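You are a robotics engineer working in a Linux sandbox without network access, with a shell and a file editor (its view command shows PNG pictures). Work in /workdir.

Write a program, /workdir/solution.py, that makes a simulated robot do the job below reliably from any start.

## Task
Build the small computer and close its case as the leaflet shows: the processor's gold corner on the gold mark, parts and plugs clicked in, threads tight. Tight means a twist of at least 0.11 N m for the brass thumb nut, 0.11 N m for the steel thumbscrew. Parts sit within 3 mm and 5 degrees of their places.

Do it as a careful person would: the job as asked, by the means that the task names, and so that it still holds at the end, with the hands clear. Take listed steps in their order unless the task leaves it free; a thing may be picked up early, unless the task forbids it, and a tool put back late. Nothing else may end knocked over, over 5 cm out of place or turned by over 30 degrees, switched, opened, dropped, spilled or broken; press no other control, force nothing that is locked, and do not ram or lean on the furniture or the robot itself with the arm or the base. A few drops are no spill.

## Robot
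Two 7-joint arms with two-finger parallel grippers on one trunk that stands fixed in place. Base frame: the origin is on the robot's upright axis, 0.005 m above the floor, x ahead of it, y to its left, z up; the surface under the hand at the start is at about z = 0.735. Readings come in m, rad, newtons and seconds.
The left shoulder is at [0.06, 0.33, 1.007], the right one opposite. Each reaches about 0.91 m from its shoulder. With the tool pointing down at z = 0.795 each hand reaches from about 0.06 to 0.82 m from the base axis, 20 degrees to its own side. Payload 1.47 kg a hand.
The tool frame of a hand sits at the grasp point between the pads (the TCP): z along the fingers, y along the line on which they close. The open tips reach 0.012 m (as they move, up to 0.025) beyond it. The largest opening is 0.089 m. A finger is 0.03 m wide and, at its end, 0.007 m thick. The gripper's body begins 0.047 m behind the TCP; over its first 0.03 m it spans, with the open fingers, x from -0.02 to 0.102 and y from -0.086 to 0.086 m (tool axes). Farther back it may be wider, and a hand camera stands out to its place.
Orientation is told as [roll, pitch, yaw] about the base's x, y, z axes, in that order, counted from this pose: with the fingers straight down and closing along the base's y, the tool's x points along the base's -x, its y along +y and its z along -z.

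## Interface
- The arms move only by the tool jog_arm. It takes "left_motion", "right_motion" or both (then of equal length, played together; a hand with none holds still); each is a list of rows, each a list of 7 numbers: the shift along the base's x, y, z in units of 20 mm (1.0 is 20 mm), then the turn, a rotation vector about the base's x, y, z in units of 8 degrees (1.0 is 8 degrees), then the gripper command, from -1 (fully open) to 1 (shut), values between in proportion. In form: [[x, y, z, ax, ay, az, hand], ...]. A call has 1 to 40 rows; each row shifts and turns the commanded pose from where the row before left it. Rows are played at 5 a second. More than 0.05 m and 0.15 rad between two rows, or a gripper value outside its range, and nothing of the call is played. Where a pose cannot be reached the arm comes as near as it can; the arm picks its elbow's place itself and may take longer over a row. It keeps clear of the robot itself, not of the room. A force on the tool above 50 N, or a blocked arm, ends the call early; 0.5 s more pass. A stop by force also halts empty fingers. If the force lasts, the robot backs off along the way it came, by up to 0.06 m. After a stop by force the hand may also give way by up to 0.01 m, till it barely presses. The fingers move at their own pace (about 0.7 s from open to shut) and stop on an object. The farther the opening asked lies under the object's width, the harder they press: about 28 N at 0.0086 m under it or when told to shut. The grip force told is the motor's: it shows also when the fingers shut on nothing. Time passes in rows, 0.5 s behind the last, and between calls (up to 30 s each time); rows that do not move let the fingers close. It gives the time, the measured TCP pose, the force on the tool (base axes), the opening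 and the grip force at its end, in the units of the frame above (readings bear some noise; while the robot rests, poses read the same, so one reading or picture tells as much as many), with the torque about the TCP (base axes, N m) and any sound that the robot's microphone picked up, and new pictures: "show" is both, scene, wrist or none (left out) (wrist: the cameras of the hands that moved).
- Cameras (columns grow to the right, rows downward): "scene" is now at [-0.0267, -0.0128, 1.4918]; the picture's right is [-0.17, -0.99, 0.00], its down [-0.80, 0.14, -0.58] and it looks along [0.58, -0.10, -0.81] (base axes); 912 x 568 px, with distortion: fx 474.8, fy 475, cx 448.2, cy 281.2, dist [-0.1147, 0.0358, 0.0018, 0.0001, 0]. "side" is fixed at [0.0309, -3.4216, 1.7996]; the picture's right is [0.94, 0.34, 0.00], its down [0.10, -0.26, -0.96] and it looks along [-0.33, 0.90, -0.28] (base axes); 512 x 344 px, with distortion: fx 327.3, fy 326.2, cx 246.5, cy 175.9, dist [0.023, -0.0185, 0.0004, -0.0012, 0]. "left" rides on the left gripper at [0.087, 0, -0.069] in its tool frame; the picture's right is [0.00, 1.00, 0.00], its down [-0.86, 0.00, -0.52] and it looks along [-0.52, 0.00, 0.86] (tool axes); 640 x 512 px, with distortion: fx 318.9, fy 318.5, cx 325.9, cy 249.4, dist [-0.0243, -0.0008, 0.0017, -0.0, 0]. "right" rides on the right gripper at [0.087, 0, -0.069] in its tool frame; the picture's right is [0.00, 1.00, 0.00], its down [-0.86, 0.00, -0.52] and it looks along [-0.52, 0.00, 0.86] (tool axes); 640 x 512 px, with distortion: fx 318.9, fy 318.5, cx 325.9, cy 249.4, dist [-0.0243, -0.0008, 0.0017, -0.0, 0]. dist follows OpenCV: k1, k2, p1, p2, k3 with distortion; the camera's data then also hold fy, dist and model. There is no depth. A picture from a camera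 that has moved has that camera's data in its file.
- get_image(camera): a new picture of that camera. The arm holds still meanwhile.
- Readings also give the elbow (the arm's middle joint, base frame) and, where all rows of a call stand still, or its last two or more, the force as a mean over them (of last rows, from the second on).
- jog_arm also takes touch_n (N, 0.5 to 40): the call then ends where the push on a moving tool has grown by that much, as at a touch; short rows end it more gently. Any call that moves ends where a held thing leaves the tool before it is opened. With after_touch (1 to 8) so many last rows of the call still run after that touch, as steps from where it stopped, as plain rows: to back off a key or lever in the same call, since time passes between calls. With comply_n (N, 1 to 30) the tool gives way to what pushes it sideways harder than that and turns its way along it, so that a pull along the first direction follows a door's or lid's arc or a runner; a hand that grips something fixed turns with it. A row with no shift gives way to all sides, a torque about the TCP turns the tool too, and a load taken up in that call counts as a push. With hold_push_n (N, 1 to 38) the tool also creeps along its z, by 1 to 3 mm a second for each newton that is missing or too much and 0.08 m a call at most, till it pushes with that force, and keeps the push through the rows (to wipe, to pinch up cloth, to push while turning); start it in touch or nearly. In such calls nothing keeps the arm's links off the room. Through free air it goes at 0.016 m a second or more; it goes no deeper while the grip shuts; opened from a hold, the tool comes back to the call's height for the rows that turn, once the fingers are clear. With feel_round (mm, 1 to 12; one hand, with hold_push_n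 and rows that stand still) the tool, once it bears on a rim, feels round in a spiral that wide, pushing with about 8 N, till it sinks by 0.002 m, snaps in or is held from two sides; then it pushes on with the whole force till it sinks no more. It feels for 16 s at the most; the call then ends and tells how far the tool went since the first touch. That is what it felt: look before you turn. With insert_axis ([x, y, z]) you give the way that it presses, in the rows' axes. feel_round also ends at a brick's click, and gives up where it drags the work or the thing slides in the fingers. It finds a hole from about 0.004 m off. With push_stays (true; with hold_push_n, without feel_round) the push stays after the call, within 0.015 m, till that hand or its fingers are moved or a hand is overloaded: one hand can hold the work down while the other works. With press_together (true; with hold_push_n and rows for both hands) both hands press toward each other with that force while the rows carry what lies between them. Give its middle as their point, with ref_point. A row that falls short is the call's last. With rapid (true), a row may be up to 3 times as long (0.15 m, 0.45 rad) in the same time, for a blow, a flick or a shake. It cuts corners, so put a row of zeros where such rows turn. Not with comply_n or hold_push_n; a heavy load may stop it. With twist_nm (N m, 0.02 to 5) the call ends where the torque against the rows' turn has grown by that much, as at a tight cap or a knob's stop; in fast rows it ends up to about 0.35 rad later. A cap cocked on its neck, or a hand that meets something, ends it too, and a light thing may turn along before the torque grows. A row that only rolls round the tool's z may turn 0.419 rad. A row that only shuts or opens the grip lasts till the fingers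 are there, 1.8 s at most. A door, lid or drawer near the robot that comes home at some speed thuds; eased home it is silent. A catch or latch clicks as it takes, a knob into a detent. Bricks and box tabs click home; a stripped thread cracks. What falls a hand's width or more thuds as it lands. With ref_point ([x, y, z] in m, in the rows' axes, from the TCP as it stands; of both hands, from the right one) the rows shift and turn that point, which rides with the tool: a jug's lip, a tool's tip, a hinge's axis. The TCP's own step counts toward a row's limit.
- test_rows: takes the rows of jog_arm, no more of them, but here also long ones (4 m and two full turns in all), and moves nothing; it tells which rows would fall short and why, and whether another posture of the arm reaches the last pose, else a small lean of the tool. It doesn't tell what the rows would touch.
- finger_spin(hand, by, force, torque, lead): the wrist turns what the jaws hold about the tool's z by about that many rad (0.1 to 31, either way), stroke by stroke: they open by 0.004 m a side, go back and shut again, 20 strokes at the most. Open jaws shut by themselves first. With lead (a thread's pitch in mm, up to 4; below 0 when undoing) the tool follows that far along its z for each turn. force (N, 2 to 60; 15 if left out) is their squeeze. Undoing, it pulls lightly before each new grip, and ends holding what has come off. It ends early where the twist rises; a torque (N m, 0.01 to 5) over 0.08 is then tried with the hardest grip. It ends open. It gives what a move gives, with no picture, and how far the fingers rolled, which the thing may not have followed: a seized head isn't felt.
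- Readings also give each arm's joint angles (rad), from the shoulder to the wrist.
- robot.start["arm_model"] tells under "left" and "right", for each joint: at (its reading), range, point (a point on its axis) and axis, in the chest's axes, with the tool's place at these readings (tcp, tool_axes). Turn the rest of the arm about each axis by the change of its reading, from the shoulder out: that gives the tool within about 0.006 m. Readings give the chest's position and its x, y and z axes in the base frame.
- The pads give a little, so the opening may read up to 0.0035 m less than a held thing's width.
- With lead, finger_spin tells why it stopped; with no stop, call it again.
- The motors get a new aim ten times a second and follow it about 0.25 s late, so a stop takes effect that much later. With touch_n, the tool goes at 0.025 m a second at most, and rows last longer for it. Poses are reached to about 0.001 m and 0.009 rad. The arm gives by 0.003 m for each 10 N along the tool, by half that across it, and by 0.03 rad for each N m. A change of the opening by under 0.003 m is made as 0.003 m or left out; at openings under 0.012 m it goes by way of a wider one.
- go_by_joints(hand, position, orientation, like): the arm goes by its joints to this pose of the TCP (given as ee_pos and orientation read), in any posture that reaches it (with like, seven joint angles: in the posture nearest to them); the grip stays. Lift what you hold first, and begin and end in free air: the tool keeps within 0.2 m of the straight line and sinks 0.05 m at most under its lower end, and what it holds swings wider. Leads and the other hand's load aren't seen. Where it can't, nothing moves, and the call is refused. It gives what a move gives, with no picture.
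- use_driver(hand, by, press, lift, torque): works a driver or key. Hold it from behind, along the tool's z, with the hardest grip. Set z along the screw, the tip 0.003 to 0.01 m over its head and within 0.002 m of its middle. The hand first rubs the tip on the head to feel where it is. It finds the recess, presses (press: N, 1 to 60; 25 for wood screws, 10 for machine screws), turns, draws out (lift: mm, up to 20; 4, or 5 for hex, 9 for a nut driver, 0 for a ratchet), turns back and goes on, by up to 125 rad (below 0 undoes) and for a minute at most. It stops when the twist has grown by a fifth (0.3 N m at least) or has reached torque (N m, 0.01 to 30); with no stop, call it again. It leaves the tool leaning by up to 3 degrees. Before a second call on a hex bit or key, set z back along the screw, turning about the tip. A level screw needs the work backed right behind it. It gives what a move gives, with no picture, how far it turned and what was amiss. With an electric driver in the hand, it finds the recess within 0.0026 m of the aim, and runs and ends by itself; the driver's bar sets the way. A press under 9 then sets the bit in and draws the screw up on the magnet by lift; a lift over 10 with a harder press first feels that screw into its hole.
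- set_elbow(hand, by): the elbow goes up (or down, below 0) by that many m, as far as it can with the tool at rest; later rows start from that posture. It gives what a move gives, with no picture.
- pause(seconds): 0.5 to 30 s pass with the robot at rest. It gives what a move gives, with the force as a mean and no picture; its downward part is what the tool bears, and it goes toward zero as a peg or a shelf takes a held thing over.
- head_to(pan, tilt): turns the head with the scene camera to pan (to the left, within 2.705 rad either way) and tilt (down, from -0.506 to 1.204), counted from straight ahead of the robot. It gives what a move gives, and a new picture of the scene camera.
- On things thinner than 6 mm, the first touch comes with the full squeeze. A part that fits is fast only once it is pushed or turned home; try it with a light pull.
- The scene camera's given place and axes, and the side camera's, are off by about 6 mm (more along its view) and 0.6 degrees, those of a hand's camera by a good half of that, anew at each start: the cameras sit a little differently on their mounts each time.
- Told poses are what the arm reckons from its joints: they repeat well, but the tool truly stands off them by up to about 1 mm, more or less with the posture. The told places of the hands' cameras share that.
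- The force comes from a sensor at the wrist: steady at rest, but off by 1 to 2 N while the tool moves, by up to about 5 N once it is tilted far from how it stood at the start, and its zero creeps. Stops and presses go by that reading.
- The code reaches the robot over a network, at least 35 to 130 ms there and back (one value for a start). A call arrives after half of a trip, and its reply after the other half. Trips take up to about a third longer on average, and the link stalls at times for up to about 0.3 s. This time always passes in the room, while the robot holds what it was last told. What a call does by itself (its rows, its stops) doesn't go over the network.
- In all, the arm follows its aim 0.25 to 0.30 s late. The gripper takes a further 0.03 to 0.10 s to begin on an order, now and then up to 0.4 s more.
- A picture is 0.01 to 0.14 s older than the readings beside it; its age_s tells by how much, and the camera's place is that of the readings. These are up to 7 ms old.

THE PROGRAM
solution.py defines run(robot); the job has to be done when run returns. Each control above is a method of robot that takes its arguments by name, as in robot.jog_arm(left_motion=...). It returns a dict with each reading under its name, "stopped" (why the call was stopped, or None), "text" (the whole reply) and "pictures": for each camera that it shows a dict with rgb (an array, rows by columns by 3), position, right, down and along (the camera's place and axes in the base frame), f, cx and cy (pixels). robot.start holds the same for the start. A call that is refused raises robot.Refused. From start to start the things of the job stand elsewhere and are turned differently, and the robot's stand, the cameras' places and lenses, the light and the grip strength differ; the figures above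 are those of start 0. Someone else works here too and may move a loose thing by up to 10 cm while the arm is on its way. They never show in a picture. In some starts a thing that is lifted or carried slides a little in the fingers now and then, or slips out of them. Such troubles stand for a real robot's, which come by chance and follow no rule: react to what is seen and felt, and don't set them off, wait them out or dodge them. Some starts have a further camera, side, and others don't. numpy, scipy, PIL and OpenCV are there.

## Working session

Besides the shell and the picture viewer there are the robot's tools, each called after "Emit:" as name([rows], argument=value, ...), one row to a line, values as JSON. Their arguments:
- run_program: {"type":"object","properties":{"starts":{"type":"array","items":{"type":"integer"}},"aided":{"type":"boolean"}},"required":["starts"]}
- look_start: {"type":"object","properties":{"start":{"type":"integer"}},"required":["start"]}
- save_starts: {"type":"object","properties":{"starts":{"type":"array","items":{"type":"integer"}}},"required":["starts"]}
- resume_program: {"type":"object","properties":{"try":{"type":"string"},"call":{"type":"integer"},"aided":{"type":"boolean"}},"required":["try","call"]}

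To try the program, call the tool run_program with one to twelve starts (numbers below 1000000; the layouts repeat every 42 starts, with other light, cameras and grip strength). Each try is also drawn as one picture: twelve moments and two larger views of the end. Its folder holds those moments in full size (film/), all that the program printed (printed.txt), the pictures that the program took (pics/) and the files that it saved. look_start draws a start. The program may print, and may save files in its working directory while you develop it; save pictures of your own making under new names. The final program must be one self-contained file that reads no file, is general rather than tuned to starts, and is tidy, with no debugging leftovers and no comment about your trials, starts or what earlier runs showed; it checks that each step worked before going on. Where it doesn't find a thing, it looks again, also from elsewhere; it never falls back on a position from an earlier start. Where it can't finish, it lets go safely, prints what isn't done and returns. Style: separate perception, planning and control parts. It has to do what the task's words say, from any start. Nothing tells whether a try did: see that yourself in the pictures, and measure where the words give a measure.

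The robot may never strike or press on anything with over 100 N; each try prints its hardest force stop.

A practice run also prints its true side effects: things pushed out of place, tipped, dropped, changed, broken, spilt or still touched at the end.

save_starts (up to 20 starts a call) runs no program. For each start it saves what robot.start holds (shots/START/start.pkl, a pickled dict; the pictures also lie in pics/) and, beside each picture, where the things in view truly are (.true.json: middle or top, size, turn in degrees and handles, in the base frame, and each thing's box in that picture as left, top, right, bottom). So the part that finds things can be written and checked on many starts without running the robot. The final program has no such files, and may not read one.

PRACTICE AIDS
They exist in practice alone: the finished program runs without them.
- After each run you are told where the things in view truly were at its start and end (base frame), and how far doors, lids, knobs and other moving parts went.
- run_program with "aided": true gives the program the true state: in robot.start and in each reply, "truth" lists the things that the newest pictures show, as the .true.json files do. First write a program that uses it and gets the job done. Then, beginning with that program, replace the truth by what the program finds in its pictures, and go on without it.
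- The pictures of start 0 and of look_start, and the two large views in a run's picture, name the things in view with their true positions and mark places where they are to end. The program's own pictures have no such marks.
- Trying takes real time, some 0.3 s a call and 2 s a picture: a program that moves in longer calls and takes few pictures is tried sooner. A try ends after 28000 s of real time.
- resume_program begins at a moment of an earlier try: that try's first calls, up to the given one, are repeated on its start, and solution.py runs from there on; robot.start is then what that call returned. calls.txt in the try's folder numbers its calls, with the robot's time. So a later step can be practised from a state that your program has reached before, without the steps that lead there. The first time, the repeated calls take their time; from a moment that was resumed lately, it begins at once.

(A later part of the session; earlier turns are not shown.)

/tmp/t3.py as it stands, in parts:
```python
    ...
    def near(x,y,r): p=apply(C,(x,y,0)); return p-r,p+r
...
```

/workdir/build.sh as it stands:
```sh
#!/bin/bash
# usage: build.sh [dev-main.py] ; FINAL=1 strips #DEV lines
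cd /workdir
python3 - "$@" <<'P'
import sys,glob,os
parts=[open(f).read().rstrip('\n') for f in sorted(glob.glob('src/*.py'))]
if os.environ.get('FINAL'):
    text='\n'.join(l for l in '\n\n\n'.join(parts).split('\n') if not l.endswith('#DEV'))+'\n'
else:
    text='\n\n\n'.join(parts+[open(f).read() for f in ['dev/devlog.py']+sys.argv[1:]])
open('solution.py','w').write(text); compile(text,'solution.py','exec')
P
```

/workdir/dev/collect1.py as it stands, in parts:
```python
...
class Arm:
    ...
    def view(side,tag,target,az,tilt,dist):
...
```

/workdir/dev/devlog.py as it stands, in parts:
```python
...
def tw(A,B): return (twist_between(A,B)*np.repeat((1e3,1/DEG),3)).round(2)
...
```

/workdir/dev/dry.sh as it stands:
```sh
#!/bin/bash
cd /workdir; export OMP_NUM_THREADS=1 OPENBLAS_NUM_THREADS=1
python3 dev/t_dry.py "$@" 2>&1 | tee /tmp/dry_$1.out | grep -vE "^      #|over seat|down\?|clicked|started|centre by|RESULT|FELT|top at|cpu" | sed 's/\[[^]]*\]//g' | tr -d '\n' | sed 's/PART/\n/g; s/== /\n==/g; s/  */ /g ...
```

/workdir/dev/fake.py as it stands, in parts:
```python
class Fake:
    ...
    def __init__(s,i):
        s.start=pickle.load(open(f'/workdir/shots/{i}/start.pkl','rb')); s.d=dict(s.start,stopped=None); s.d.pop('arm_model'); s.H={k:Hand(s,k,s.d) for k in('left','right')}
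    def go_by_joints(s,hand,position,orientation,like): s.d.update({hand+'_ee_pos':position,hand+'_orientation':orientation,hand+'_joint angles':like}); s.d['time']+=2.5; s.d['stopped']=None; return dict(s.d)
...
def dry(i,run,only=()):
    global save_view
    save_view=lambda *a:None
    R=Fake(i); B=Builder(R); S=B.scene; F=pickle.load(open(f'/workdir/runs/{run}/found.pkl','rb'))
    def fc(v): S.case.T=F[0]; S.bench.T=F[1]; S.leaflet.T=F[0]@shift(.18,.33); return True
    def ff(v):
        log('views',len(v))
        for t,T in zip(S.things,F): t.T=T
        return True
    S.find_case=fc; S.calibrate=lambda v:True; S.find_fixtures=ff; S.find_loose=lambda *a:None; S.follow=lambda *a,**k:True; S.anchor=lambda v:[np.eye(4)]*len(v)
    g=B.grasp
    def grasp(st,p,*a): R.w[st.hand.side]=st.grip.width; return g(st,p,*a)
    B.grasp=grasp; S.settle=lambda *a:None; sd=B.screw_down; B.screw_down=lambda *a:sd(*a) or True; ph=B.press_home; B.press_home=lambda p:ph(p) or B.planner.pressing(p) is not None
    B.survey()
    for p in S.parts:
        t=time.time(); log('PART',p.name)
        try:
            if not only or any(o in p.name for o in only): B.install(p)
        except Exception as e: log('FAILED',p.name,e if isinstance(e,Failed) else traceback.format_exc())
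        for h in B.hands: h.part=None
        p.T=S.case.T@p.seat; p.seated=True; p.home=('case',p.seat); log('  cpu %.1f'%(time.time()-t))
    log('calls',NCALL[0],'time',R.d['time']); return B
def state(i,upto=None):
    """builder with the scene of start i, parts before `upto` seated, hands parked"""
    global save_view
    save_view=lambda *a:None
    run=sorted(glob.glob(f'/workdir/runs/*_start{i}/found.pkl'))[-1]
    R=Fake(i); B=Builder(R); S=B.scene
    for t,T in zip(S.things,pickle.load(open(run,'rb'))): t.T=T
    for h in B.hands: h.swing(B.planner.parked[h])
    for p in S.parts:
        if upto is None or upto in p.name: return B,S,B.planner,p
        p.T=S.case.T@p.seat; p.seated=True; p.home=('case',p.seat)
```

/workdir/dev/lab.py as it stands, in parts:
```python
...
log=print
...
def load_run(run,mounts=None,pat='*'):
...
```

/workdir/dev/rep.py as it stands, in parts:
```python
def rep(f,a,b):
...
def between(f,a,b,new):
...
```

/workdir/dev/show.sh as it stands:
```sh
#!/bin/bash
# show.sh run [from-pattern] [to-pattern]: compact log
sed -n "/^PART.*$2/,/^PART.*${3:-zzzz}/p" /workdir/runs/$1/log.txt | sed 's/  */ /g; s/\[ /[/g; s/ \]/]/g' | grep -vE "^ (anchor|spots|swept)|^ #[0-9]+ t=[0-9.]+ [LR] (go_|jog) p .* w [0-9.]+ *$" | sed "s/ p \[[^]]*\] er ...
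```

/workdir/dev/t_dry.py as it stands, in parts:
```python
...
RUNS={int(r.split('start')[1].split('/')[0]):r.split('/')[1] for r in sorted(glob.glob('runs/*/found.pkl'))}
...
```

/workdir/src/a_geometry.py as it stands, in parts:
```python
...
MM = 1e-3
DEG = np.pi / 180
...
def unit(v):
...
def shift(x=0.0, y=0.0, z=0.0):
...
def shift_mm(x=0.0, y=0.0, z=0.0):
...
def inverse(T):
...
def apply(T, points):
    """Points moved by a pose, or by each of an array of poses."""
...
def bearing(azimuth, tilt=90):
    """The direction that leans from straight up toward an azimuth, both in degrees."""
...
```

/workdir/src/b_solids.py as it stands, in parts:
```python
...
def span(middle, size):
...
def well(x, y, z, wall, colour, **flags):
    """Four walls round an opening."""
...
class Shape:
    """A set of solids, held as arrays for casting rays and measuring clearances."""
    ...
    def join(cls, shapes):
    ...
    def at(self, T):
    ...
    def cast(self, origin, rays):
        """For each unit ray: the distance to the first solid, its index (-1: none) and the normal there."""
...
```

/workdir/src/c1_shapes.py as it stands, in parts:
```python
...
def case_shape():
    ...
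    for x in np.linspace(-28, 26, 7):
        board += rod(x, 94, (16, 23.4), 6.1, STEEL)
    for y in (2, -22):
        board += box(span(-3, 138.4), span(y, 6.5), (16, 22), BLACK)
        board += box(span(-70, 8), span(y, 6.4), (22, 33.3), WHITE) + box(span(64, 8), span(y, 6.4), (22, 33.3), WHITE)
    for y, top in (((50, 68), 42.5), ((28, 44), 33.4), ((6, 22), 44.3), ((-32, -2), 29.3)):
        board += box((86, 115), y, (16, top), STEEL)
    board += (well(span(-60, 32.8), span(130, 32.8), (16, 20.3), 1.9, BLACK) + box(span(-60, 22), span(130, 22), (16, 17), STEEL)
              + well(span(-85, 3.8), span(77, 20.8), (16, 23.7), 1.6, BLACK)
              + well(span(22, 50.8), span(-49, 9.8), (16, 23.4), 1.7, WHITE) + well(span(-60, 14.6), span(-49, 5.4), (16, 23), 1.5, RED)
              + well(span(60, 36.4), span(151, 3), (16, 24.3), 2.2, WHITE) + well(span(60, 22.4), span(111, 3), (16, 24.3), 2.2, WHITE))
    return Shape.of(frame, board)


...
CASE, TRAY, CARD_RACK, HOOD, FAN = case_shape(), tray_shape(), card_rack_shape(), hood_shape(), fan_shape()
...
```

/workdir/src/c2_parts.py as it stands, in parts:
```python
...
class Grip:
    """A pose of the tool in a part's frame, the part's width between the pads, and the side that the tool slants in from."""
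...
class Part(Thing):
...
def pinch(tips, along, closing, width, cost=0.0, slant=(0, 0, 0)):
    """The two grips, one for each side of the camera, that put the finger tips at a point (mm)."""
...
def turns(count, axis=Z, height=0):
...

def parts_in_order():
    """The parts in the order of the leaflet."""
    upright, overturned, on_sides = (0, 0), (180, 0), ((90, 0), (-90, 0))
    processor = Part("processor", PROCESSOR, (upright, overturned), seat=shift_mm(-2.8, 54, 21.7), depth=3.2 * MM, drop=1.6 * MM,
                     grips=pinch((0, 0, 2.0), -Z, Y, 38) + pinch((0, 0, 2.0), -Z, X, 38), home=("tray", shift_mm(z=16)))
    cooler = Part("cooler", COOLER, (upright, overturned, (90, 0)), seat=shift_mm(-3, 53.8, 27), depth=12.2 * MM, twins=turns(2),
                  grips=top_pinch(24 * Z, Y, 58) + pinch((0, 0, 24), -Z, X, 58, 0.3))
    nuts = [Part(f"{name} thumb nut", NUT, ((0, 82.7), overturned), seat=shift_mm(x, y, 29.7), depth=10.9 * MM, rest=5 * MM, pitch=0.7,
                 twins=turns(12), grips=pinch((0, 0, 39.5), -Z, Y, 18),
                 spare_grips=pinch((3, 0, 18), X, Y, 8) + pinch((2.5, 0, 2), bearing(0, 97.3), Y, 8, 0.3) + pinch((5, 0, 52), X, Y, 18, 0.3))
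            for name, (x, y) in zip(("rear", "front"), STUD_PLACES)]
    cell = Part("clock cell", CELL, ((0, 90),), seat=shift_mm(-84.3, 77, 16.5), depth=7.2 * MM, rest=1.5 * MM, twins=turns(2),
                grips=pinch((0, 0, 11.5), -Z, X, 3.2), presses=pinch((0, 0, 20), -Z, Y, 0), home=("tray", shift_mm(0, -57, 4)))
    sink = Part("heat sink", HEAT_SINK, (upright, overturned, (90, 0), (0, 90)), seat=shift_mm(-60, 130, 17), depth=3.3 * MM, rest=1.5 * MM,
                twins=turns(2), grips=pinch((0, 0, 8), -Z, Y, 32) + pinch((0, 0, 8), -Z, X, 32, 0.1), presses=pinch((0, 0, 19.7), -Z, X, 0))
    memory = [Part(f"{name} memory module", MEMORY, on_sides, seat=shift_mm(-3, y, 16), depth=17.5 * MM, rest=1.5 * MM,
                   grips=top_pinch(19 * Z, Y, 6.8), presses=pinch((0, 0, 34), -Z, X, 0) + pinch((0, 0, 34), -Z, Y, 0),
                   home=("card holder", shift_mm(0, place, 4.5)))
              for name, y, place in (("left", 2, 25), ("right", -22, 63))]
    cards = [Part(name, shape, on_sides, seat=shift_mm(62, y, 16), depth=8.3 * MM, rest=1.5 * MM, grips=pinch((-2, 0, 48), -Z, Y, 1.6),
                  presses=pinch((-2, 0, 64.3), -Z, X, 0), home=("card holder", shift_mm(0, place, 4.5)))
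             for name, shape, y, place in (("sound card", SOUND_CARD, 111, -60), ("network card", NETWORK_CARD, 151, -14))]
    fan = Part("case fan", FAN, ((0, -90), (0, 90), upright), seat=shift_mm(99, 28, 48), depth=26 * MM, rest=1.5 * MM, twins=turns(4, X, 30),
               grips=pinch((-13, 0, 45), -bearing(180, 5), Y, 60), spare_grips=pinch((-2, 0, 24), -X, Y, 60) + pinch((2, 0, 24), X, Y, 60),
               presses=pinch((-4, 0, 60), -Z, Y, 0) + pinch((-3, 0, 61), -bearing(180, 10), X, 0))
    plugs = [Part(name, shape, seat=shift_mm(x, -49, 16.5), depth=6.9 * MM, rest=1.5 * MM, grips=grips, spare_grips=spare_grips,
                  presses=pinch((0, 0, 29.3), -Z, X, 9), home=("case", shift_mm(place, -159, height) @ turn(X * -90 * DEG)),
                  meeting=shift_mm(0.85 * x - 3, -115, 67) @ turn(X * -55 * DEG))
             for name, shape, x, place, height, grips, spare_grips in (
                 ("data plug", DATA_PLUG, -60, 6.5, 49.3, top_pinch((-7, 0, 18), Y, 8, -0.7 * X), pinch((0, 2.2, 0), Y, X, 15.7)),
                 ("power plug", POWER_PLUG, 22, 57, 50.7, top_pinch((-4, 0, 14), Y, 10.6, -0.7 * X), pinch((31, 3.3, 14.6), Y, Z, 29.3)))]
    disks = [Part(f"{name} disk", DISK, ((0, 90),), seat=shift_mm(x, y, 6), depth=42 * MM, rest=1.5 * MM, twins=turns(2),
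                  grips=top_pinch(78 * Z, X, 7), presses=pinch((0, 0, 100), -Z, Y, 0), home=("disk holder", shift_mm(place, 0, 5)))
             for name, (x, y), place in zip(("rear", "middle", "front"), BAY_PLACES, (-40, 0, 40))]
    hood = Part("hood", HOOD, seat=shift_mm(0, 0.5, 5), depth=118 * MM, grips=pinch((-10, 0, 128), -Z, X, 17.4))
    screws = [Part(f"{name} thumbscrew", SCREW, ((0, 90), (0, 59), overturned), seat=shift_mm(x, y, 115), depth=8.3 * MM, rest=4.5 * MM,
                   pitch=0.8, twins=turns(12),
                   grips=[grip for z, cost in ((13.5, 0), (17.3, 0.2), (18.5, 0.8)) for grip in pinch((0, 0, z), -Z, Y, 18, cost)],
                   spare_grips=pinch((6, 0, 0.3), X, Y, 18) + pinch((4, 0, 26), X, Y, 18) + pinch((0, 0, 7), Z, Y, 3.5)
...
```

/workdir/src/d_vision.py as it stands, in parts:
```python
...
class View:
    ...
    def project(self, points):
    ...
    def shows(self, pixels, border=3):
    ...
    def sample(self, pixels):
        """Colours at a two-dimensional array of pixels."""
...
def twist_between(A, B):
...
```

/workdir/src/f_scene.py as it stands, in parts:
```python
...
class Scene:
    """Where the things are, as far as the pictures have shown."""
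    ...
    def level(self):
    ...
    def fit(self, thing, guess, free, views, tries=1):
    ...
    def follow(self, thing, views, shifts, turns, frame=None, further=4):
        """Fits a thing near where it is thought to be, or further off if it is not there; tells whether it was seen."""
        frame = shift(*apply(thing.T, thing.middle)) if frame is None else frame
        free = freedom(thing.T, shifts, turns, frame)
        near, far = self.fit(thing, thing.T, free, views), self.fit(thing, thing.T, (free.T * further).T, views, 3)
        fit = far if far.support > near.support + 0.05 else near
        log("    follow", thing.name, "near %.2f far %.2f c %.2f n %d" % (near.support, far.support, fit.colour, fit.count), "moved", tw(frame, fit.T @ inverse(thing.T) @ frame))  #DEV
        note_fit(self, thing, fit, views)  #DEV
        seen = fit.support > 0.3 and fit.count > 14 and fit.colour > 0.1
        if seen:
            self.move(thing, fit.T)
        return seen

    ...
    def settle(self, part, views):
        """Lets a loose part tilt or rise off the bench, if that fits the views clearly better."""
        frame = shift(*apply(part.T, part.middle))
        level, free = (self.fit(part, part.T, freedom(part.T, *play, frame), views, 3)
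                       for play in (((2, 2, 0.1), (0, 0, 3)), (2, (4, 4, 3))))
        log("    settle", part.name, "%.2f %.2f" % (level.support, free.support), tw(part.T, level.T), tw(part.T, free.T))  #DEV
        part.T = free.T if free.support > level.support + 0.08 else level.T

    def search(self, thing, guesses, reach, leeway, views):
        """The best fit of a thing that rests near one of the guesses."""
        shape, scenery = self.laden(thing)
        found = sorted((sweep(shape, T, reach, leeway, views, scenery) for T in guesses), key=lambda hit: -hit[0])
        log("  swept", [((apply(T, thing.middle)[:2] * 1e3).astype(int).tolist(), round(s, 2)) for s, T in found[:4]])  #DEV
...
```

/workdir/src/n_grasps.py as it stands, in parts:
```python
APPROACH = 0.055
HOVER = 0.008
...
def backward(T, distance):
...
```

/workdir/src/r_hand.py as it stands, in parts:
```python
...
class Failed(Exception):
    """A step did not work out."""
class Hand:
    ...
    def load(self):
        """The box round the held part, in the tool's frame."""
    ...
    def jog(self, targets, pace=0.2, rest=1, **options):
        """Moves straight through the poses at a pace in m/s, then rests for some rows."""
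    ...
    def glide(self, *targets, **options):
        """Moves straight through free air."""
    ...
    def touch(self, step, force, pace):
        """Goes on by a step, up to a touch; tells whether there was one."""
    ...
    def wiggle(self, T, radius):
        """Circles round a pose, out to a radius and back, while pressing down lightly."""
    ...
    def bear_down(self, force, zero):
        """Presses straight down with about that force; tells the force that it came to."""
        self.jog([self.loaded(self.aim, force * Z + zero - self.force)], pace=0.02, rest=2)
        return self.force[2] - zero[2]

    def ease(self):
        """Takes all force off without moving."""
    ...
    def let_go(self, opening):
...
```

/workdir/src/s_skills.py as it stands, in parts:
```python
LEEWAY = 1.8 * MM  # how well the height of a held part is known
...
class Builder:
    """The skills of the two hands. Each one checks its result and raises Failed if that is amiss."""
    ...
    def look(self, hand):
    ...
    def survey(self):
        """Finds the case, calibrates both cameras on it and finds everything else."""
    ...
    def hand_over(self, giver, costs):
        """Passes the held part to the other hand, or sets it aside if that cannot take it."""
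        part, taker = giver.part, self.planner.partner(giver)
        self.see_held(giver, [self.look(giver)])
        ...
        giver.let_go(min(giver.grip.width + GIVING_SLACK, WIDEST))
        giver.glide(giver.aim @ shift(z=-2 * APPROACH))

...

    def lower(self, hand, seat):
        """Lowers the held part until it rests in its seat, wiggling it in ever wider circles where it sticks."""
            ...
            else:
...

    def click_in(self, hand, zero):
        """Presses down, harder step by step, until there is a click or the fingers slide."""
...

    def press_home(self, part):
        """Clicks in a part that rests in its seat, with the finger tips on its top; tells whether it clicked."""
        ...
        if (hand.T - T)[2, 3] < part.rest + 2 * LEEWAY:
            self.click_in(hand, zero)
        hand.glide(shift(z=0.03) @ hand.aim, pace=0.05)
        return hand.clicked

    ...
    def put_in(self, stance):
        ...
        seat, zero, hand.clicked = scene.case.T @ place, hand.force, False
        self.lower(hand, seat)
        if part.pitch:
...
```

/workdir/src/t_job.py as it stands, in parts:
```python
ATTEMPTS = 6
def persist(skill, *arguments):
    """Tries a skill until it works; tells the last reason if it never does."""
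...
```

```bash
cd /workdir && W=150 dev/show.sh 014_start1 'rear disk' 'middle disk' | head -36; cat src/e_detect.py | sed -n 1,200p | grep -A3 '^def '
```

```text
PART rear disk cpu 111
 pick left 0 cost 0.29 width 7.0 open 24.9 [410.7 384.3 849.2 180. 0. -121.6]
 follow disk holder near 0.61 far 0.61 c 0.57 n 827 moved [1.22 0.04 0. -0. -0. -0.02]
 follow rear disk near 0.71 far 0.71 c 0.90 n 85 moved [-0.02 0.07 -0.03 -0. -0. 0.01]
 #929 L jog {'touch_n': 6} F [-0.6 -0.3 -1.7] w 24.9 
 seat cost 0.25 open 24.9 [464. -222.9 850.3 -180. 0.1 80.7]
 follow rear disk near 0.60 far 0.60 c 0.75 n 414 moved [-0.08 0.06 0.18 0.13 -0.14 0.02]
 over seat [-0.93 1.36 49.81 -0.03 0.02 0.05]
 #941 L jog {'touch_n': 3} F [-0.6 -0.2 -1.8] w 6.9 TOUCH 
 down? [-0.51 0.1 6.91 -0.03 0.02 0.05]
 wiggled 0.6 [0.49 0.37 6.91 0.08 0.02 -0.06]
 down? [0.49 0.37 6.91 0.08 0.02 -0.06]
 wiggled 1.2 [0.35 0.19 6.91 0.2 0.14 -0.06]
 down? [0.35 0.19 6.91 0.2 0.14 -0.06]
 wiggled 1.8000000000000003 [0.12 0.21 6.81 0.08 0.02 -0.06]
 down? [0.12 0.42 6.91 0.2 0.02 -0.06]
 wiggled 2.6000000000000005 [0.07 -0.31 6.91 -0.03 0.02 -0.06]
FAILED it did not go into its seat
 seat cost 0.26 open 24.9 [464.2 -223.2 850.5 179.9 -0.1 80.7]
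 follow rear disk near 0.61 far 0.61 c 0.77 n 404 moved [0.63 -0.47 -0.57 -0.49 -0.11 0.49]
 over seat [-0.26 1.3 49.88 0.06 -0.31 -0.55]
 #958 L jog {'touch_n': 3} F [-1. -0.7 -1.1] w 6.9 TOUCH 
 down? [0.21 -0.36 7.68 -0.18 0.09 -0.03]
 wiggled 0.6 [-0.05 0.45 7.38 0.06 -0.14 -0.03]
 down? [-0.05 0.45 7.48 0.06 -0.14 -0.14]
 wiggled 1.2 [-0.12 0.34 7.38 0.11 -0.14 -0.14]
 down? [-0.03 0.45 7.48 0.11 -0.14 -0.14]
 wiggled 1.8000000000000003 [0.02 0.34 7.39 0.23 -0.2 -0.14]
 down? [0. 0.44 7.49 0.23 -0.2 -0.14]
 wiggled 2.6000000000000005 [-0.12 0.34 7.38 0.11 -0.14 -0.26]
FAILED it did not go into its seat
 seat cost 0.17 open 24.9 [463.9 -221.8 850. -179.7 -0.1 -98.9]
 follow rear disk near 0.64 far 0.65 c 0.69 n 405 moved [-0.53 -0. 0.38 0.45 -0.31 0.03]
 over seat [0.57 -0.76 49.71 -0.06 0.28 0.11]
 #975 L jog {'touch_n': 3} F [-0.2 -0.4 -1.4] w 6.9 TOUCH 
 down? [-0.33 0.53 7.62 0.06 -0.12 0.11]
def likeness(rgb, colour):
    """How well pixels agree with a colour (0 to 1), allowing for shade and a colour cast."""
    apart = np.log((np.asarray(rgb, np.float32) + 15) / (np.asarray(colour, np.float32) + 15))
    shade = apart @ LUMA
--
def kinship(rgb, shape):
    """How much more pixels look like a shape than like the bench."""
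    return np.max([likeness(rgb, colour) for colour in np.unique(shape.colour[shape.hard], axis=0)], 0) - likeness(rgb, BENCH_BLUE)

--
def colour_agreement(placed, views, scenery):
    """How well the pictures show a placed shape's colours where it should be in sight."""
    random = np.random.default_rng(0)
    volume = np.prod(placed.half + MM, 1)
--
def clearest_views(views, placed, scenery, count=4):
    """The views that show the most of a placed shape."""
    corners = placed.bounds().corners()
    points = 0.6 * corners + 0.4 * corners.mean(0)
--
def colour_spots(shape, radius, grid, views, hiding, count):
    """The points of an even, level grid at which a round patch of a shape's colours stands out most from the bench."""
    total, weight = np.zeros((2, *grid.shape[:2]))
    for view in views:
--
def edge_field(rgb, shape, blur):
    """For each pixel: the doubled direction across the edge there, and the way toward a shape's colours."""
    logs = np.log(rgb.astype(np.float32) + 15)
    dx, dy = (cv2.Sobel(logs, cv2.CV_32F, *order, scale=1 / 8) for order in ((1, 0), (0, 1)))
--
def sweep(shape, guess, reach, leeway, views, scenery):
    """The best score and pose among all level shifts (up to reach) and turns (up to leeway degrees) of a shape."""
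    placed = shape.at(guess)
    middle, radius = placed.bounds().centre[0], np.linalg.norm(placed.bounds().half[0, :2])
```

```bash
cd /workdir && grep -h "follow" runs/014_*/log.txt | sed 's/  */ /g; s/\[ /[/' | awk '{for(i=1;i<=NF;i++){if($i=="near")a=$(i+1); if($i=="far")b=$(i+1); if($i=="n")n=$(i+1)}; if(b>a+0.05) printf "%.1f %s\n",(b-a)*sqrt(n),$0}' | sed 's/ follow//; s/\(\.[0-9]\)[0-9]\([] ]\)/\1\2/4g' | sort -k2,3 -k1,1n | grep -v "fan\|disk\|memory" | cut -c1-110 | head -70
```

```text
1.5  card holder near 0.39 far 0.48 c 0.46 n 269 moved [-3.3 -0.4 0. 0. 0. -0.0]
0.4  clock cell near 0.69 far 0.75 c 0.68 n 50 moved [0.1 -1.3 0.0 0. -0. 1.3]
0.7  clock cell near 0.53 far 0.60 c 0.58 n 88 moved [-1.4 0.0 -0.1 -0.0 0.2 -2.3]
0.7  clock cell near 0.57 far 0.67 c 0.12 n 46 moved [1.2 0.3 -0.7 0.5 1.0 0.8]
0.9  clock cell near 0.47 far 0.56 c 0.21 n 96 moved [-2.7 -0.2 1.7 0.0 -2.7 0.4]
1.0  clock cell near 0.47 far 0.59 c 0.17 n 63 moved [0.0 0.3 -0.4 -0.3 0.1 0.4]
1.0  clock cell near 0.49 far 0.60 c 0.17 n 89 moved [-2.5 -0.0 5.5 -0.0 -2.0 0.7]
1.1  clock cell near 0.49 far 0.62 c 0.18 n 75 moved [-9.2 0.1 7.5 0.0 -7.1 0.8]
1.2  clock cell near 0.50 far 0.62 c 0.12 n 95 moved [-7.2 -0.1 8.3 0.2 -5.5 0.0]
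1.3  clock cell near 0.48 far 0.66 c 0.10 n 54 moved [-0.6 0.5 -1.0 0.8 -0.5 0.4]
1.3  clock cell near 0.54 far 0.74 c 0.13 n 42 moved [-1.8 -1.1 -0.2 -0.6 -1.3 0.8]
1.9  clock cell near 0.49 far 0.78 c 0.20 n 41 moved [-0.2 -0.5 0.5 -0.6 -0.2 0.3]
0.7  data plug near 0.54 far 0.60 c 0.74 n 125 moved [-2.2 0.7 1.4 0.5 -7.7 12.2]
1.4  data plug near 0.55 far 0.64 c 0.45 n 251 moved [-5.7 0.1 -0.3 0.8 9.0 0.4]
0.4  front thumb nut near 0.88 far 0.94 c 0.52 n 55 moved [0.6 1.9 -1.7 1.8 -1.2 -0. ]
0.4  front thumb nut near 0.91 far 0.97 c 0.61 n 55 moved [-0.6 2.2 -2.8 1.4 -0.2 -0. ]
0.5  front thumb nut near 0.86 far 0.92 c 0.83 n 70 moved [1.4 -1.4 -2.8 -1.9 -0.9 0.1]
0.6  front thumb nut near 0.65 far 0.71 c 0.31 n 100 moved [-0.7 -0.7 1.4 0.1 0.9 0.5]
0.7  front thumb nut near 0.75 far 0.81 c 0.58 n 124 moved [-3.4 0.2 5.2 -0.0 -3.1 0.1]
1.0  front thumb nut near 0.47 far 0.55 c 0.31 n 167 moved [5.4 -0.1 -6.1 -0.8 -2.6 0. ]
1.2  front thumb nut near 0.75 far 0.90 c 0.54 n 59 moved [-1.7 -1.6 -2.0 -1.9 2.4 0. ]
1.3  front thumb nut near 0.44 far 0.56 c 0.58 n 116 moved [-6.5 0.9 7.0 -0.1 -4.6 0.0]
1.4  front thumb nut near 0.62 far 0.79 c 0.38 n 72 moved [-2.7 -5.8 -1.9 1.9 -2.1 2.1]
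1.8  front thumb nut near 0.67 far 0.88 c 0.23 n 72 moved [2.6 -0.1 -2.8 0.0 2.7 -0.0]
2.0  front thumb nut near 0.65 far 0.87 c 0.35 n 80 moved [-0.3 0.4 -2.8 -3.6 -2.9 -0. ]
3.8  front thumb nut near 0.40 far 0.90 c 0.61 n 59 moved [-7.4 6.1 -2.3 6.5 5.2 0.4]
4.4  front thumb nut near 0.44 far 0.82 c 0.56 n 137 moved [-2.1 1. -2. 3.3 -2.9 2.5]
0.7  left thumbscrew near 0.51 far 0.57 c 0.56 n 123 moved [-1.2 0.6 0.8 3.3 -1.3 0.0]
1.0  left thumbscrew near 0.56 far 0.64 c 0.52 n 154 moved [-0.4 -1.1 -0.3 -3.2 3.0 -0.0]
1.8  left thumbscrew near 0.58 far 0.83 c 0.54 n 52 moved [-4.7 -0.5 -5.2 1.7 2.4 0. ]
1.4  network card near 0.49 far 0.57 c 0.28 n 305 moved [0.3 0.1 -3.0 2.1 0.2 -0.5]
0.7  power plug near 0.45 far 0.52 c 0.48 n 108 moved [-1.5 -5.9 -0. 0.0 -0. -0.1]
1.4  power plug near 0.25 far 0.34 c 0.55 n 227 moved [1.8 -1.8 -5.1 6.1 5.9 0.4]
2.7  power plug near 0.15 far 0.37 c 0.34 n 148 moved [-2.4 5.3 -0.0 0. -0. -1.3]
1.0  processor near 0.51 far 0.57 c 0.78 n 260 moved [-0.0 0.1 -0.0 0. 0.0 0.0]
0.5  rear thumb nut near 0.82 far 0.88 c 0.66 n 68 moved [-3.4 -0.9 -2.0 1.3 0.6 -0.6]
1.0  rear thumb nut near 0.64 far 0.73 c 0.62 n 124 moved [-2.1 0.5 4.3 -0.0 -8.6 0.9]
1.0  rear thumb nut near 0.80 far 0.93 c 0.39 n 54 moved [2.0 1.2 -2.7 0.9 -1.5 -0. ]
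1.9  rear thumb nut near 0.57 far 0.83 c 0.38 n 53 moved [-1.4 1.8 -4.3 -1.6 -2.1 0. ]
0.6  right thumbscrew near 0.30 far 0.38 c 0.07 n 50 moved [2.6 1.9 -1.5 -0.2 -2.5 -0.4]
0.8  right thumbscrew near 0.25 far 0.37 c 0.07 n 49 moved [2.0 1.8 0.6 -0.2 -4.0 -0.2]
0.8  right thumbscrew near 0.27 far 0.38 c 0.07 n 50 moved [1.6 2.0 1.6 -0.3 -3.9 0.2]
0.9  right thumbscrew near 0.51 far 0.60 c 0.70 n 109 moved [-6.0 0.0 4.5 0.5 1.2 0. ]
1.0  right thumbscrew near 0.70 far 0.81 c 0.77 n 75 moved [-1.9 3.6 -2.7 0.7 1.7 0. ]
1.4  tray near 0.49 far 0.56 c 0.78 n 382 moved [0.2 -0.8 0. -0. 0. -0.1]
```

```bash
cd /workdir && cat > /tmp/e.py <<'EOF'
exec(open('dev/rep.py').read())
f='src/c1_shapes.py'
rep(f,"well(span(-85, 3.8), span(77, 20.8)","well(span(-85.8, 3.8), span(77, 20.8)")
rep(f,"well(span(-60, 14.6), span(-49, 5.4)","well(span(-60, 14.6), span(-50, 5.4)")
f='src/c2_parts.py'
rep(f,"seat=shift_mm(-84.3, 77, 16.5), depth=7.2 * MM, rest=1.5 * MM","seat=shift_mm(-85.8, 77, 16), depth=7.7 * MM, rest=2 * MM")
rep(f,"seat=shift_mm(-60, 130, 17), depth=3.3 * MM, rest=1.5 * MM","seat=shift_mm(-60, 130, 17), depth=3.3 * MM, rest=1.5 * MM")
between(f,'    fan = Part(','    plugs = [','''    fan = Part("case fan", FAN, ((0, -90), upright), seat=shift_mm(99, 28, 50), depth=24 * MM, rest=1.5 * MM,
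               grips=[grip for x, z, lean in ((-13, 45, 5), (-11, 43, 17), (-9, 42, 30))
                      for grip in pinch((x, 0, z), -bearing(180, lean), Y, 60, lean / 60)],
               spare_grips=[Grip(way @ grip.T, grip.width) for way in FAN_TURNS for grip in pinch((-2, 0, 24), -X, Y, 60)],
               presses=pinch((-4, 0, 60), -Z, Y, 0) + pinch((-3, 0, 61), -bearing(180, 10), X, 0))
''')
rep(f,"seat=shift_mm(x, -49, 16.5), depth=6.9 * MM","seat=shift_mm(x, y, 16.5), depth=10 * MM")
rep(f,"for name, shape, x, place,","for name, shape, x, y, place,")
rep(f,"DATA_PLUG, -60, 6.5","DATA_PLUG, -60, -50, 6.5"); rep(f,"POWER_PLUG, 22, 57","POWER_PLUG, 22, -49, 57")
rep(f,'''def parts_in_order():''','''FAN_TURNS = [face @ side for face in turns(2) for side in turns(4, X, 30)]


def parts_in_order():''')
f='src/e_detect.py'
open(f,'a').write('''

def fan_likeness(T, view, scenery):
    """How well a view shows the fan's four struts and its seven twisted blades where a pose has them."""
    eye = apply(inverse(T), view.eye) / MM - 30 * Z
    side = np.sign(eye[0])
    angle, radius = np.meshgrid(np.linspace(0, 2 * np.pi, 112, endpoint=False), np.arange(14.5, 27, 1.5))
    face = np.dstack([np.full_like(angle, 12.5 * side), radius * np.cos(angle), radius * np.sin(angle)])
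    points = apply(T, (face + 30 * Z) * MM)
    solid = Shape.join([FAN.at(T), scenery, view.blinds]).cast(view.eye, unit(points - view.eye).reshape(-1, 3))[1].reshape(angle.shape)
    seen = (solid > 0) & (solid < len(FAN)) & view.shows(view.project(points))
    x, y, z = (eye + np.multiply.outer((np.linspace(-9, 7.5, 12) - eye[0]) / (12.5 * side - eye[0]), face - eye)).transpose(3, 1, 2, 0)
    out = np.hypot(y, z) - 20
    clear = seen & (out.min(2) > -7) & (np.abs(face[..., 1:]).min(2) > 3.5)
    if clear.sum() < 50:
        return 0.0
    red, _, blue = np.log(view.sample(view.project(points)) + 15).transpose(2, 0, 1)
    struts = np.mean(((red - ndimage.uniform_filter1d(red, 16, axis=1, mode="wrap") - 0.3) * seen)[:, ::28]) * side
    swirl = np.unwrap(np.arctan2(z, y)) / DEG + 2.2 - (2.37 - 0.059 * out + 0.024 * x) * x + (1.11 + 0.168 * out) * out
    on_blade = np.any((np.diff(swirl // (360 / 7)) != 0) & (out[..., 1:] < 7.2), 2)[clear]
    tint = (blue - red)[clear] - (blue - red)[clear].mean()
    return unit(eye)[0] ** 2 * (struts + on_blade @ np.tanh(tint / (tint.std() + 0.01)) / seen.size)
''')
f='src/f_scene.py'
rep(f,'''        fit = far if far.support > near.support + 0.05 else near
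''','''        fit = max(near, far, key=lambda fit: fit.support * np.sqrt(max(near.count, far.count))
                  - 0.17 * np.linalg.norm(twist_between(thing.T, fit.T) @ np.linalg.pinv(free)))
''')
rep(f,"seen = fit.support > 0.3 and fit.count > 14 and fit.colour > 0.1","seen = (fit.support - 0.18) * np.sqrt(fit.count) > 1.2 and (fit.colour > 0.1 or fit.support > 0.45)")
rep(f,'''        part.T = free.T if free.support > level.support + 0.08 else level.T
''','''        part.T = free.T if free.support > level.support + 0.08 else level.T
        if part.shape is FAN:
            scenery = self.scenery(part)
            log("    fan", np.array([sum(fan_likeness(part.T @ way, view, scenery) for view in views) for way in FAN_TURNS]))  #DEV
            part.T = max((part.T @ way for way in FAN_TURNS), key=lambda T: sum(fan_likeness(T, view, scenery) for view in views))
''')
f='src/s_skills.py'
between(f,'    def lower(','    def press_home','''    def lower(self, hand, seat, zero):
        """Lowers the held part until it rests in its seat. Where it sticks it is wiggled ever wider; past the rim it is also pushed."""
        part, home, radii, free = hand.part, seat @ hand.grip.T, [2.6 * MM, 1.8 * MM, 1.2 * MM, 0.6 * MM], True
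        rim, floor = home[2, 3] + part.depth - LEEWAY, home[2, 3] + part.rest + LEEWAY
        while radii:
            if free:
                hand.touch(Z * ((home - hand.T)[2, 3] - 0.003), 3, 0.006 + part.depth / 20)
            log("  down?", tw(seat, part.T))  #DEV
            if part.clicks and floor < hand.T[2, 3] < rim:
                self.press(hand, zero, floor, 24)
            before = hand.T[2, 3]
            if hand.clicked or before < min(rim, floor):
                return
            hand.wiggle(shift(z=before - home[2, 3]) @ home, radii[-1])
            free = hand.T[2, 3] < before - 0.8 * MM
            log("  wiggled", radii[-1] * 1e3, tw(seat, part.T))  #DEV
            if free:
                home[:2, 3] = hand.T[:2, 3]
            else:
                radii.pop()
            hand.jog([shift(z=(hand.T - home)[2, 3]) @ home])
            if hand.T[2, 3] < floor:
                return
        hand.glide(shift(z=part.depth + HOVER) @ home, pace=0.03)
        raise Failed("it did not go into its seat")

    def press(self, hand, zero, floor, most=42):
        """Presses down, harder step by step, until there is a click or the tool has sunk to a height."""
        force = 7
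        while force <= most and not hand.clicked and hand.T[2, 3] > floor:
            before = hand.T[2, 3]
            hand.bear_down(force, zero)
            log("    pressed", force, hand.force - zero, "sank %.1f" % ((before - hand.T[2, 3]) * 1e3), "over floor %.1f" % ((hand.T[2, 3] - floor) * 1e3), hand.clicked)  #DEV
            force += 5 * (hand.T[2, 3] > before - 1.2 * MM)
        hand.ease()

''')
rep(f,'''            self.click_in(hand, zero)
        hand.glide(shift(z=0.03)''','''            self.press(hand, zero, hand.T[2, 3] - 0.005)
        hand.glide(shift(z=0.03)''')
rep(f,"self.click_in(hand, zero)","self.press(hand, zero, hand.T[2, 3] - 0.005)")
rep(f,"self.lower(hand, seat)","self.lower(hand, seat, zero)")
rep(f,"giver.glide(giver.aim @ shift(z=-2 * APPROACH))","giver.jog([backward(giver.aim, 2 * APPROACH)])")
rep('src/r_hand.py','''        """Presses straight down with about that force; tells the force that it came to."""''','''        """Presses straight down with about that force."""''')
rep('src/r_hand.py','''        return self.force[2] - zero[2]
''','')
EOF
python3 /tmp/e.py; cat dev/rep.py dev/t_dry.py; cat > dev/refan.py <<'EOF'
# re-orients the fan in saved surveys -> /workdir/known/N.pkl (mounts, poses)
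exec(open('/workdir/dev/lab.py').read())
os.makedirs('known',exist_ok=True)
for i in map(int,sys.argv[1:]):
    run=sorted(glob.glob(f'runs/*_start{i}/found.pkl'))[-1].split('/')[1]
    S=Scene(parts_in_order()); M=pickle.load(open(f'runs/{run}/cal.pkl','rb'))[0]
    for t,T in zip(S.things,pickle.load(open(f'runs/{run}/found.pkl','rb'))): t.T=T
    S.settle(S.parts[10],load_run(run,M,'*survey'))
    pickle.dump((M,[t.T for t in S.things]),open(f'known/{i}.pkl','wb'))
EOF
python3 dev/refan.py 0 1 2 3 4 5 6 7 8 9 10 11 | grep -v settle
```

```text
def rep(f,a,b):
    f='/workdir/'+f; s=open(f).read(); assert s.count(a)==1,(f,a,s.count(a)); open(f,'w').write(s.replace(a,b))
def between(f,a,b,new):
    f='/workdir/'+f; s=open(f).read(); assert s.count(a)==1,(f,a,s.count(a)); i=s.index(a); j=s.index(b,i+1) if b else len(s); open(f,'w').write(s[:i]+new+s[j:])
exec(open('/workdir/dev/lab.py').read()); exec(open('/workdir/dev/fake.py').read())
RUNS={int(r.split('start')[1].split('/')[0]):r.split('/')[1] for r in sorted(glob.glob('runs/*/found.pkl'))}
for i in [int(a) for a in sys.argv[1:] if a.isdigit()]: print('== start',i); dry(i,RUNS[i],[a for a in sys.argv[1:] if not a.isdigit()])
    fan [ 7.94  8.12  7.7   7.61 -6.28 -6.3  -6.43 -6.34]
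    fan [ 6.32  6.28  6.59  6.65 -5.29 -5.22 -5.14 -5.18]
    fan [ 3.73  3.69  3.91  3.96 -3.19 -3.17 -3.12 -3.12]
    fan [ 2.89  2.95  2.76  2.73 -2.33 -2.32 -2.37 -2.36]
    fan [ 1.62  1.69  1.73  1.64 -1.38 -1.43 -1.4  -1.37]
    fan [ 0.14  0.14  0.13  0.14 -0.07 -0.07 -0.07 -0.07]
    fan [-2.29 -2.22 -2.18 -2.24  2.83  2.79  2.98  3.04]
    fan [ 2.07  2.09  1.97  1.95 -1.55 -1.57 -1.63 -1.6 ]
    fan [ 2.93  3.    2.85  2.82 -2.25 -2.29 -2.34 -2.29]
    fan [ 1.98  1.89  1.85  1.93 -1.58 -1.57 -1.58 -1.59]
    fan [ 2.99  2.98  3.14  3.21 -2.45 -2.41 -2.43 -2.41]
    fan [ 2.23  2.2   2.32  2.37 -1.79 -1.72 -1.7  -1.75]
```

```bash
cd /workdir && for c in 5.2 -0.8; do sed -i "s|/ DEG [+-] [0-9.-]* - (2.37|/ DEG + $c - (2.37|" src/e_detect.py; sed 's/^os.makedirs/np.set_printoptions(precision=4)\nos.makedirs/' dev/refan.py > /tmp/r.py; python3 /tmp/r.py 0 1 2 3 4 5 6 7 8 9 10 11 | grep " fan \[" | tr -d '[]' | python3 -c "
import sys,numpy as np
for l in sys.stdin:
    v=np.array(l.split()[1:],float).reshape(2,4); v=v[v.sum(1).argmax()]; print('%d'%np.degrees(np.angle(v@1j**np.arange(4))),end=' ')
print()"; done
```

```text
42 -148 -145 36 135 -23 -141 35 44 -39 -145 -139 
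85 -105 -103 79 178 15 -99 77 85 2 -100 -100 
```

```bash
cd /workdir && sed -i "s|/ DEG + -0.8 - (2.37|/ DEG - 1.4 - (2.37|" src/e_detect.py && python3 dev/refan.py 0 1 2 3 4 5 6 7 8 9 10 11 >/dev/null; cat > dev/exp.py <<'EOF'
ONLY=['cell','memory','fan','plug','rear disk']; ATTEMPTS=2; SKIP=True
def run(robot):
    B=Builder(robot); known='/workdir/known/%s.pkl'%os.getcwd().split('start')[-1]
    if SKIP and os.path.exists(known):
        M,F=pickle.load(open(known,'rb'))
        for h in B.hands: h.mount[:]=M[h.side]
        for t,T in zip(B.scene.things,F): t.T=T
    else:
        B.survey(); pickle.dump(({h.side:h.mount for h in B.hands},[t.T for t in B.scene.things]),open(known,'wb'))
        pickle.dump(({h.side:h.mount for h in B.hands},B.scene.case.T),open('cal.pkl','wb')); pickle.dump([t.T for t in B.scene.things],open('found.pkl','wb'))
    pickle.dump({k:v for k,v in robot.start.items() if k!='pictures'},open(known.replace('.pkl','_start.pkl'),'wb'))
    log('survey cpu',time.process_time())
    for part in B.scene.parts:
        if ONLY and not any(o in part.name for o in ONLY): continue
        TAG[0]=part.name.replace(' ','-'); log('PART',part.name,'cpu %.0f'%time.process_time())
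        try: e=persist(B.install,part)
        except Exception as x: e=repr(x)[:80]; log('FAILED',traceback.format_exc())
        if e:
            print('FAILED',part.name,e)
            for h in B.hands:
                if h.part:
                    B.look(h)
                    if part.meeting is not None or persist(B.set_aside,h): h.let_go(h.width+0.01); h.jog([shift(z=0.05)@h.aim]); part.T=None
EOF
python3 - <<'EOF'
exec(open('/workdir/dev/rep.py').read())
rep('dev/fake.py',"F=pickle.load(open(f'/workdir/runs/{run}/found.pkl','rb'))","F=pickle.load(open(f'/workdir/known/{i}.pkl','rb'))[1]")
rep('dev/fake.py',"""    run=sorted(glob.glob(f'/workdir/runs/*_start{i}/found.pkl'))[-1]
""","")
rep('dev/fake.py',"pickle.load(open(run,'rb'))): t.T=T","pickle.load(open(f'/workdir/known/{i}.pkl','rb'))[1]): t.T=T")
rep('dev/fake.py',"s.start=pickle.load(open(f'/workdir/shots/{i}/start.pkl','rb'))","s.start=pickle.load(open(f'/workdir/shots/{i}/start.pkl' if i<12 else f'/workdir/known/{i}_start.pkl','rb'))")
rep('dev/t_dry.py',"dry(i,RUNS[i],","dry(i,None,")
EOF
./build.sh dev/exp.py; (dev/dry.sh 0 1 6 7 fan cell plug & dev/dry.sh 5 8 9 10 11 fan cell plug; wait)
```

```text
==start 0views 18
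 clock cell pick right 0 cost 0.06 width 3.2 open 21.1 seat cost 0.04 open 21.1 pressed 7 sank 5.1 over floor -0.1 False pressed 7 sank 5.1 over floor -0.1 False
 case fan pick right 9 cost 3.69 width 60.0 open 77.9 hand over 2 cost 3.68 + 0.58 seat cost 0.65 open 68.8 pressed 7 sank 6.0 over floor -1.0 False pressed 7 sank 6.2 over floor -1.2 False
 data plug pick right 6 cost 7.03 width 15.7 open 19.9 hand over 0 cost 4.23 + 0.00 seat cost 0.64 open 16.8 pressed 7 sank 5.0 over floor 0.0 False pressed 7 sank 5.0 over floor -4.9 False 
 power plug pick right 6 cost 7.49 width 29.3 open 42.0 hand over 0 cost 4.98 + 0.00 seat cost 1.40 open 16.8 pressed 7 sank 5.8 over floor -0.8 False pressed 7 sank 6.2 over floor -1.2 Fals
==start 1views 18
 clock cell pick left 0 cost 0.07 width 3.2 open 21.1 seat cost 0.04 open 21.1 pressed 7 sank 4.7 over floor 0.3 False pressed 7 sank 4.7 over floor -4.4 False pressed 7 sank 4.8 over floor 
 case fan pick right 13 cost 3.70 width 60.0 open 77.9 hand over 2 cost 3.68 + 0.67 seat cost 0.65 open 68.8 pressed 7 sank 6.9 over floor -1.9 False pressed 7 sank 5.7 over floor -0.7 False
 data plug pick right 6 cost 7.29 width 15.7 open 19.9 hand over 0 cost 4.43 + 0.00 seat cost 0.64 open 16.8 pressed 7 sank 5.4 over floor -0.4 False pressed 7 sank 5.7 over floor -0.7 False
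 power plug pick right 6 cost 7.63 width 29.3 open 42.0 hand over 0 cost 5.05 + 0.00 seat cost 1.40 open 16.8 pressed 7 sank 6.1 over floor -1.1 False pressed 7 sank 6.3 over floor -1.3 Fals
==start 6views 18
 clock cell pick right 1 cost 0.06 width 3.2 open 21.1 seat cost 0.04 open 21.1 pressed 7 sank 5.0 over floor 0.0 False pressed 7 sank 4.9 over floor -4.9 False pressed 7 sank 5.0 over floor
 case fan pick left 8 cost 3.69 width 60.0 open 77.9 hand over 3 cost 3.68 + 0.53 seat cost 0.65 open 68.8 pressed 7 sank 6.1 over floor -1.1 False pressed 7 sank 6.0 over floor -1.0 False
 data plug pick right 6 cost 7.17 width 15.7 open 19.9 hand over 1 cost 4.34 + 0.00 seat cost 0.65 open 16.8 pressed 7 sank 5.1 over floor -0.1 False pressed 7 sank 5.2 over floor -0.2 False
 power plug pick right 6 cost 7.51 width 29.3 open 42.0 hand over 0 cost 4.99 + 0.00 seat cost 1.40 open 16.8 pressed 7 sank 5.4 over floor -0.4 False pressed 7 sank 5.8 over floor -0.8 Fals
==start 7views 18
 clock cell pick right 0 cost 0.06 width 3.2 open 21.1 seat cost 0.04 open 21.1 pressed 7 sank 5.0 over floor 0.0 False pressed 7 sank 4.9 over floor -4.9 False pressed 7 sank 5.0 over floor
 case fan pick right 8 cost 4.07 width 60.0 open 77.9 hand over 2 cost 3.69 + 0.64 seat cost 0.65 open 68.8 pressed 7 sank 5.7 over floor -0.7 False pressed 7 sank 6.2 over floor -1.2 False
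 data plug pick right 6 cost 7.30 width 15.7 open 19.9 hand over 3 cost 4.65 + 0.00 seat cost 0.64 open 16.8 pressed 7 sank 5.1 over floor -0.1 False pressed 7 sank 5.5 over floor -0.5 False
 power plug pick right 6 cost 8.02 width 29.3 open 42.0 hand over 0 cost 5.40 + 0.00 seat cost 1.40 open 16.8 pressed 7 sank 5.9 over floor -0.9 False pressed 7 sank 6.0 over floor -1.0 Fals
==start 5views 18
 clock cell pick right 1 cost 0.05 width 3.2 open 21.1 seat cost 0.03 open 21.1 pressed 7 sank 5.7 over floor -0.7 False pressed 7 sank 5.7 over floor -0.7 False
 case fan pick left 3 cost 1.02 width 60.0 open 77.9 seat cost 0.65 open 68.8 pressed 7 sank 7.5 over floor -2.5 False pressed 7 sank 7.1 over floor -2.1 False
 data plug pick right 6 cost 6.85 width 15.7 open 19.9 hand over 1 cost 4.19 + 0.00 seat cost 0.64 open 16.8 pressed 7 sank 5.5 over floor -0.5 False pressed 7 sank 6.0 over floor -1.0 False
 power plug pick right 6 cost 7.93 width 29.3 open 42.0 hand over 5 cost 5.42 + 0.00 seat cost 1.39 open 16.8 pressed 7 sank 6.2 over floor -1.2 False pressed 7 sank 5.8 over floor -0.8 Fals
==start 8views 18
 clock cell pick right 1 cost 0.04 width 3.2 open 21.1 seat cost 0.03 open 21.1 pressed 7 sank 6.1 over floor -1.1 False pressed 7 sank 6.1 over floor -1.1 False
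 case fan pick left 13 cost 3.71 width 60.0 open 77.9 hand over 3 cost 3.69 + 0.61 seat cost 0.66 open 68.8 pressed 7 sank 7.4 over floor -2.4 FalseFAILED case fan it is not fast in its seat
 data plug pick right 6 cost 6.81 width 15.7 open 19.9 hand over 1 cost 4.11 + 0.00 seat cost 0.64 open 16.8 pressed 7 sank 5.4 over floor -0.4 False pressed 7 sank 5.9 over floor -0.9 False
 power plug pick right 6 cost 7.73 width 29.3 open 42.0 hand over 0 cost 5.28 + 0.00 seat cost 1.59 open 16.8 pressed 7 sank 6.0 over floor -1.0 False pressed 7 sank 6.0 over floor -1.0 Fals
==start 9views 18
 clock cell pick left 1 cost 0.07 width 3.2 open 21.1 seat cost 0.04 open 21.1 pressed 7 sank 4.5 over floor 0.5 False pressed 7 sank 4.5 over floor -4.0 False pressed 7 sank 4.6 over floor 
 case fan pick right 7 cost 3.70 width 60.0 open 77.9 hand over 2 cost 3.68 + 0.63 seat cost 0.65 open 68.8 pressed 7 sank 6.3 over floor -1.3 False pressed 7 sank 6.1 over floor -1.1 False
 data plug pick right 7 cost 7.38 width 15.7 open 19.9 hand over 3 cost 4.76 + 0.00 seat cost 0.63 open 16.8 pressed 7 sank 5.4 over floor -0.4 False pressed 7 sank 5.7 over floor -0.7 False
 power plug pick right 8 cost 11.95 width 37.0 open 54.9 set aside FAILED power plug the fingers have no room to take it
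==start 10views 18
 clock cell pick right 0 cost 0.06 width 3.2 open 21.1 seat cost 0.04 open 21.1 pressed 7 sank 5.0 over floor 0.0 False pressed 7 sank 4.9 over floor -4.9 False pressed 7 sank 5.0 over floor
 case fan pick left 13 cost 3.76 width 60.0 open 77.9 hand over 2 cost 3.69 + 0.74 seat cost 0.65 open 68.8 pressed 7 sank 6.7 over floor -1.7 False pressed 7 sank 6.3 over floor -1.3 False
 data plug pick right 6 cost 7.31 width 15.7 open 19.9 hand over 3 cost 4.70 + 0.00 seat cost 0.64 open 16.8 pressed 7 sank 5.2 over floor -0.2 False pressed 7 sank 5.7 over floor -0.7 False
 power plug pick right 6 cost 8.15 width 29.3 open 42.0 hand over 0 cost 5.59 + 0.00 FAILED power plug the left arm has no free way
==start 11views 18
 clock cell pick right 0 cost 0.05 width 3.2 open 21.1 seat cost 0.03 open 21.1 pressed 7 sank 5.5 over floor -0.5 False pressed 7 sank 5.5 over floor -0.5 False
 case fan pick left 8 cost 3.69 width 60.0 open 77.9 hand over 3 cost 3.68 + 0.54 seat cost 0.65 open 68.8 pressed 7 sank 6.7 over floor -1.7 False pressed 7 sank 6.4 over floor -1.4 False
 data plug pick right 6 cost 7.02 width 15.7 open 19.9 hand over 0 cost 4.28 + 0.00 seat cost 0.65 open 16.8 pressed 7 sank 4.5 over floor 0.5 False pressed 7 sank 4.5 over floor -3.9 False 
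 power plug pick right 6 cost 7.45 width 29.3 open 42.0 hand over 0 cost 4.97 + 0.00 seat cost 1.40 open 16.8 pressed 7 sank 5.5 over floor -0.5 False pressed 7 sank 5.9 over floor -0.9 Fals
```

```bash
cd /workdir && sed -i 's/|clicked|/|clicked|pressed|/' dev/dry.sh
```

```text
(no output)
```

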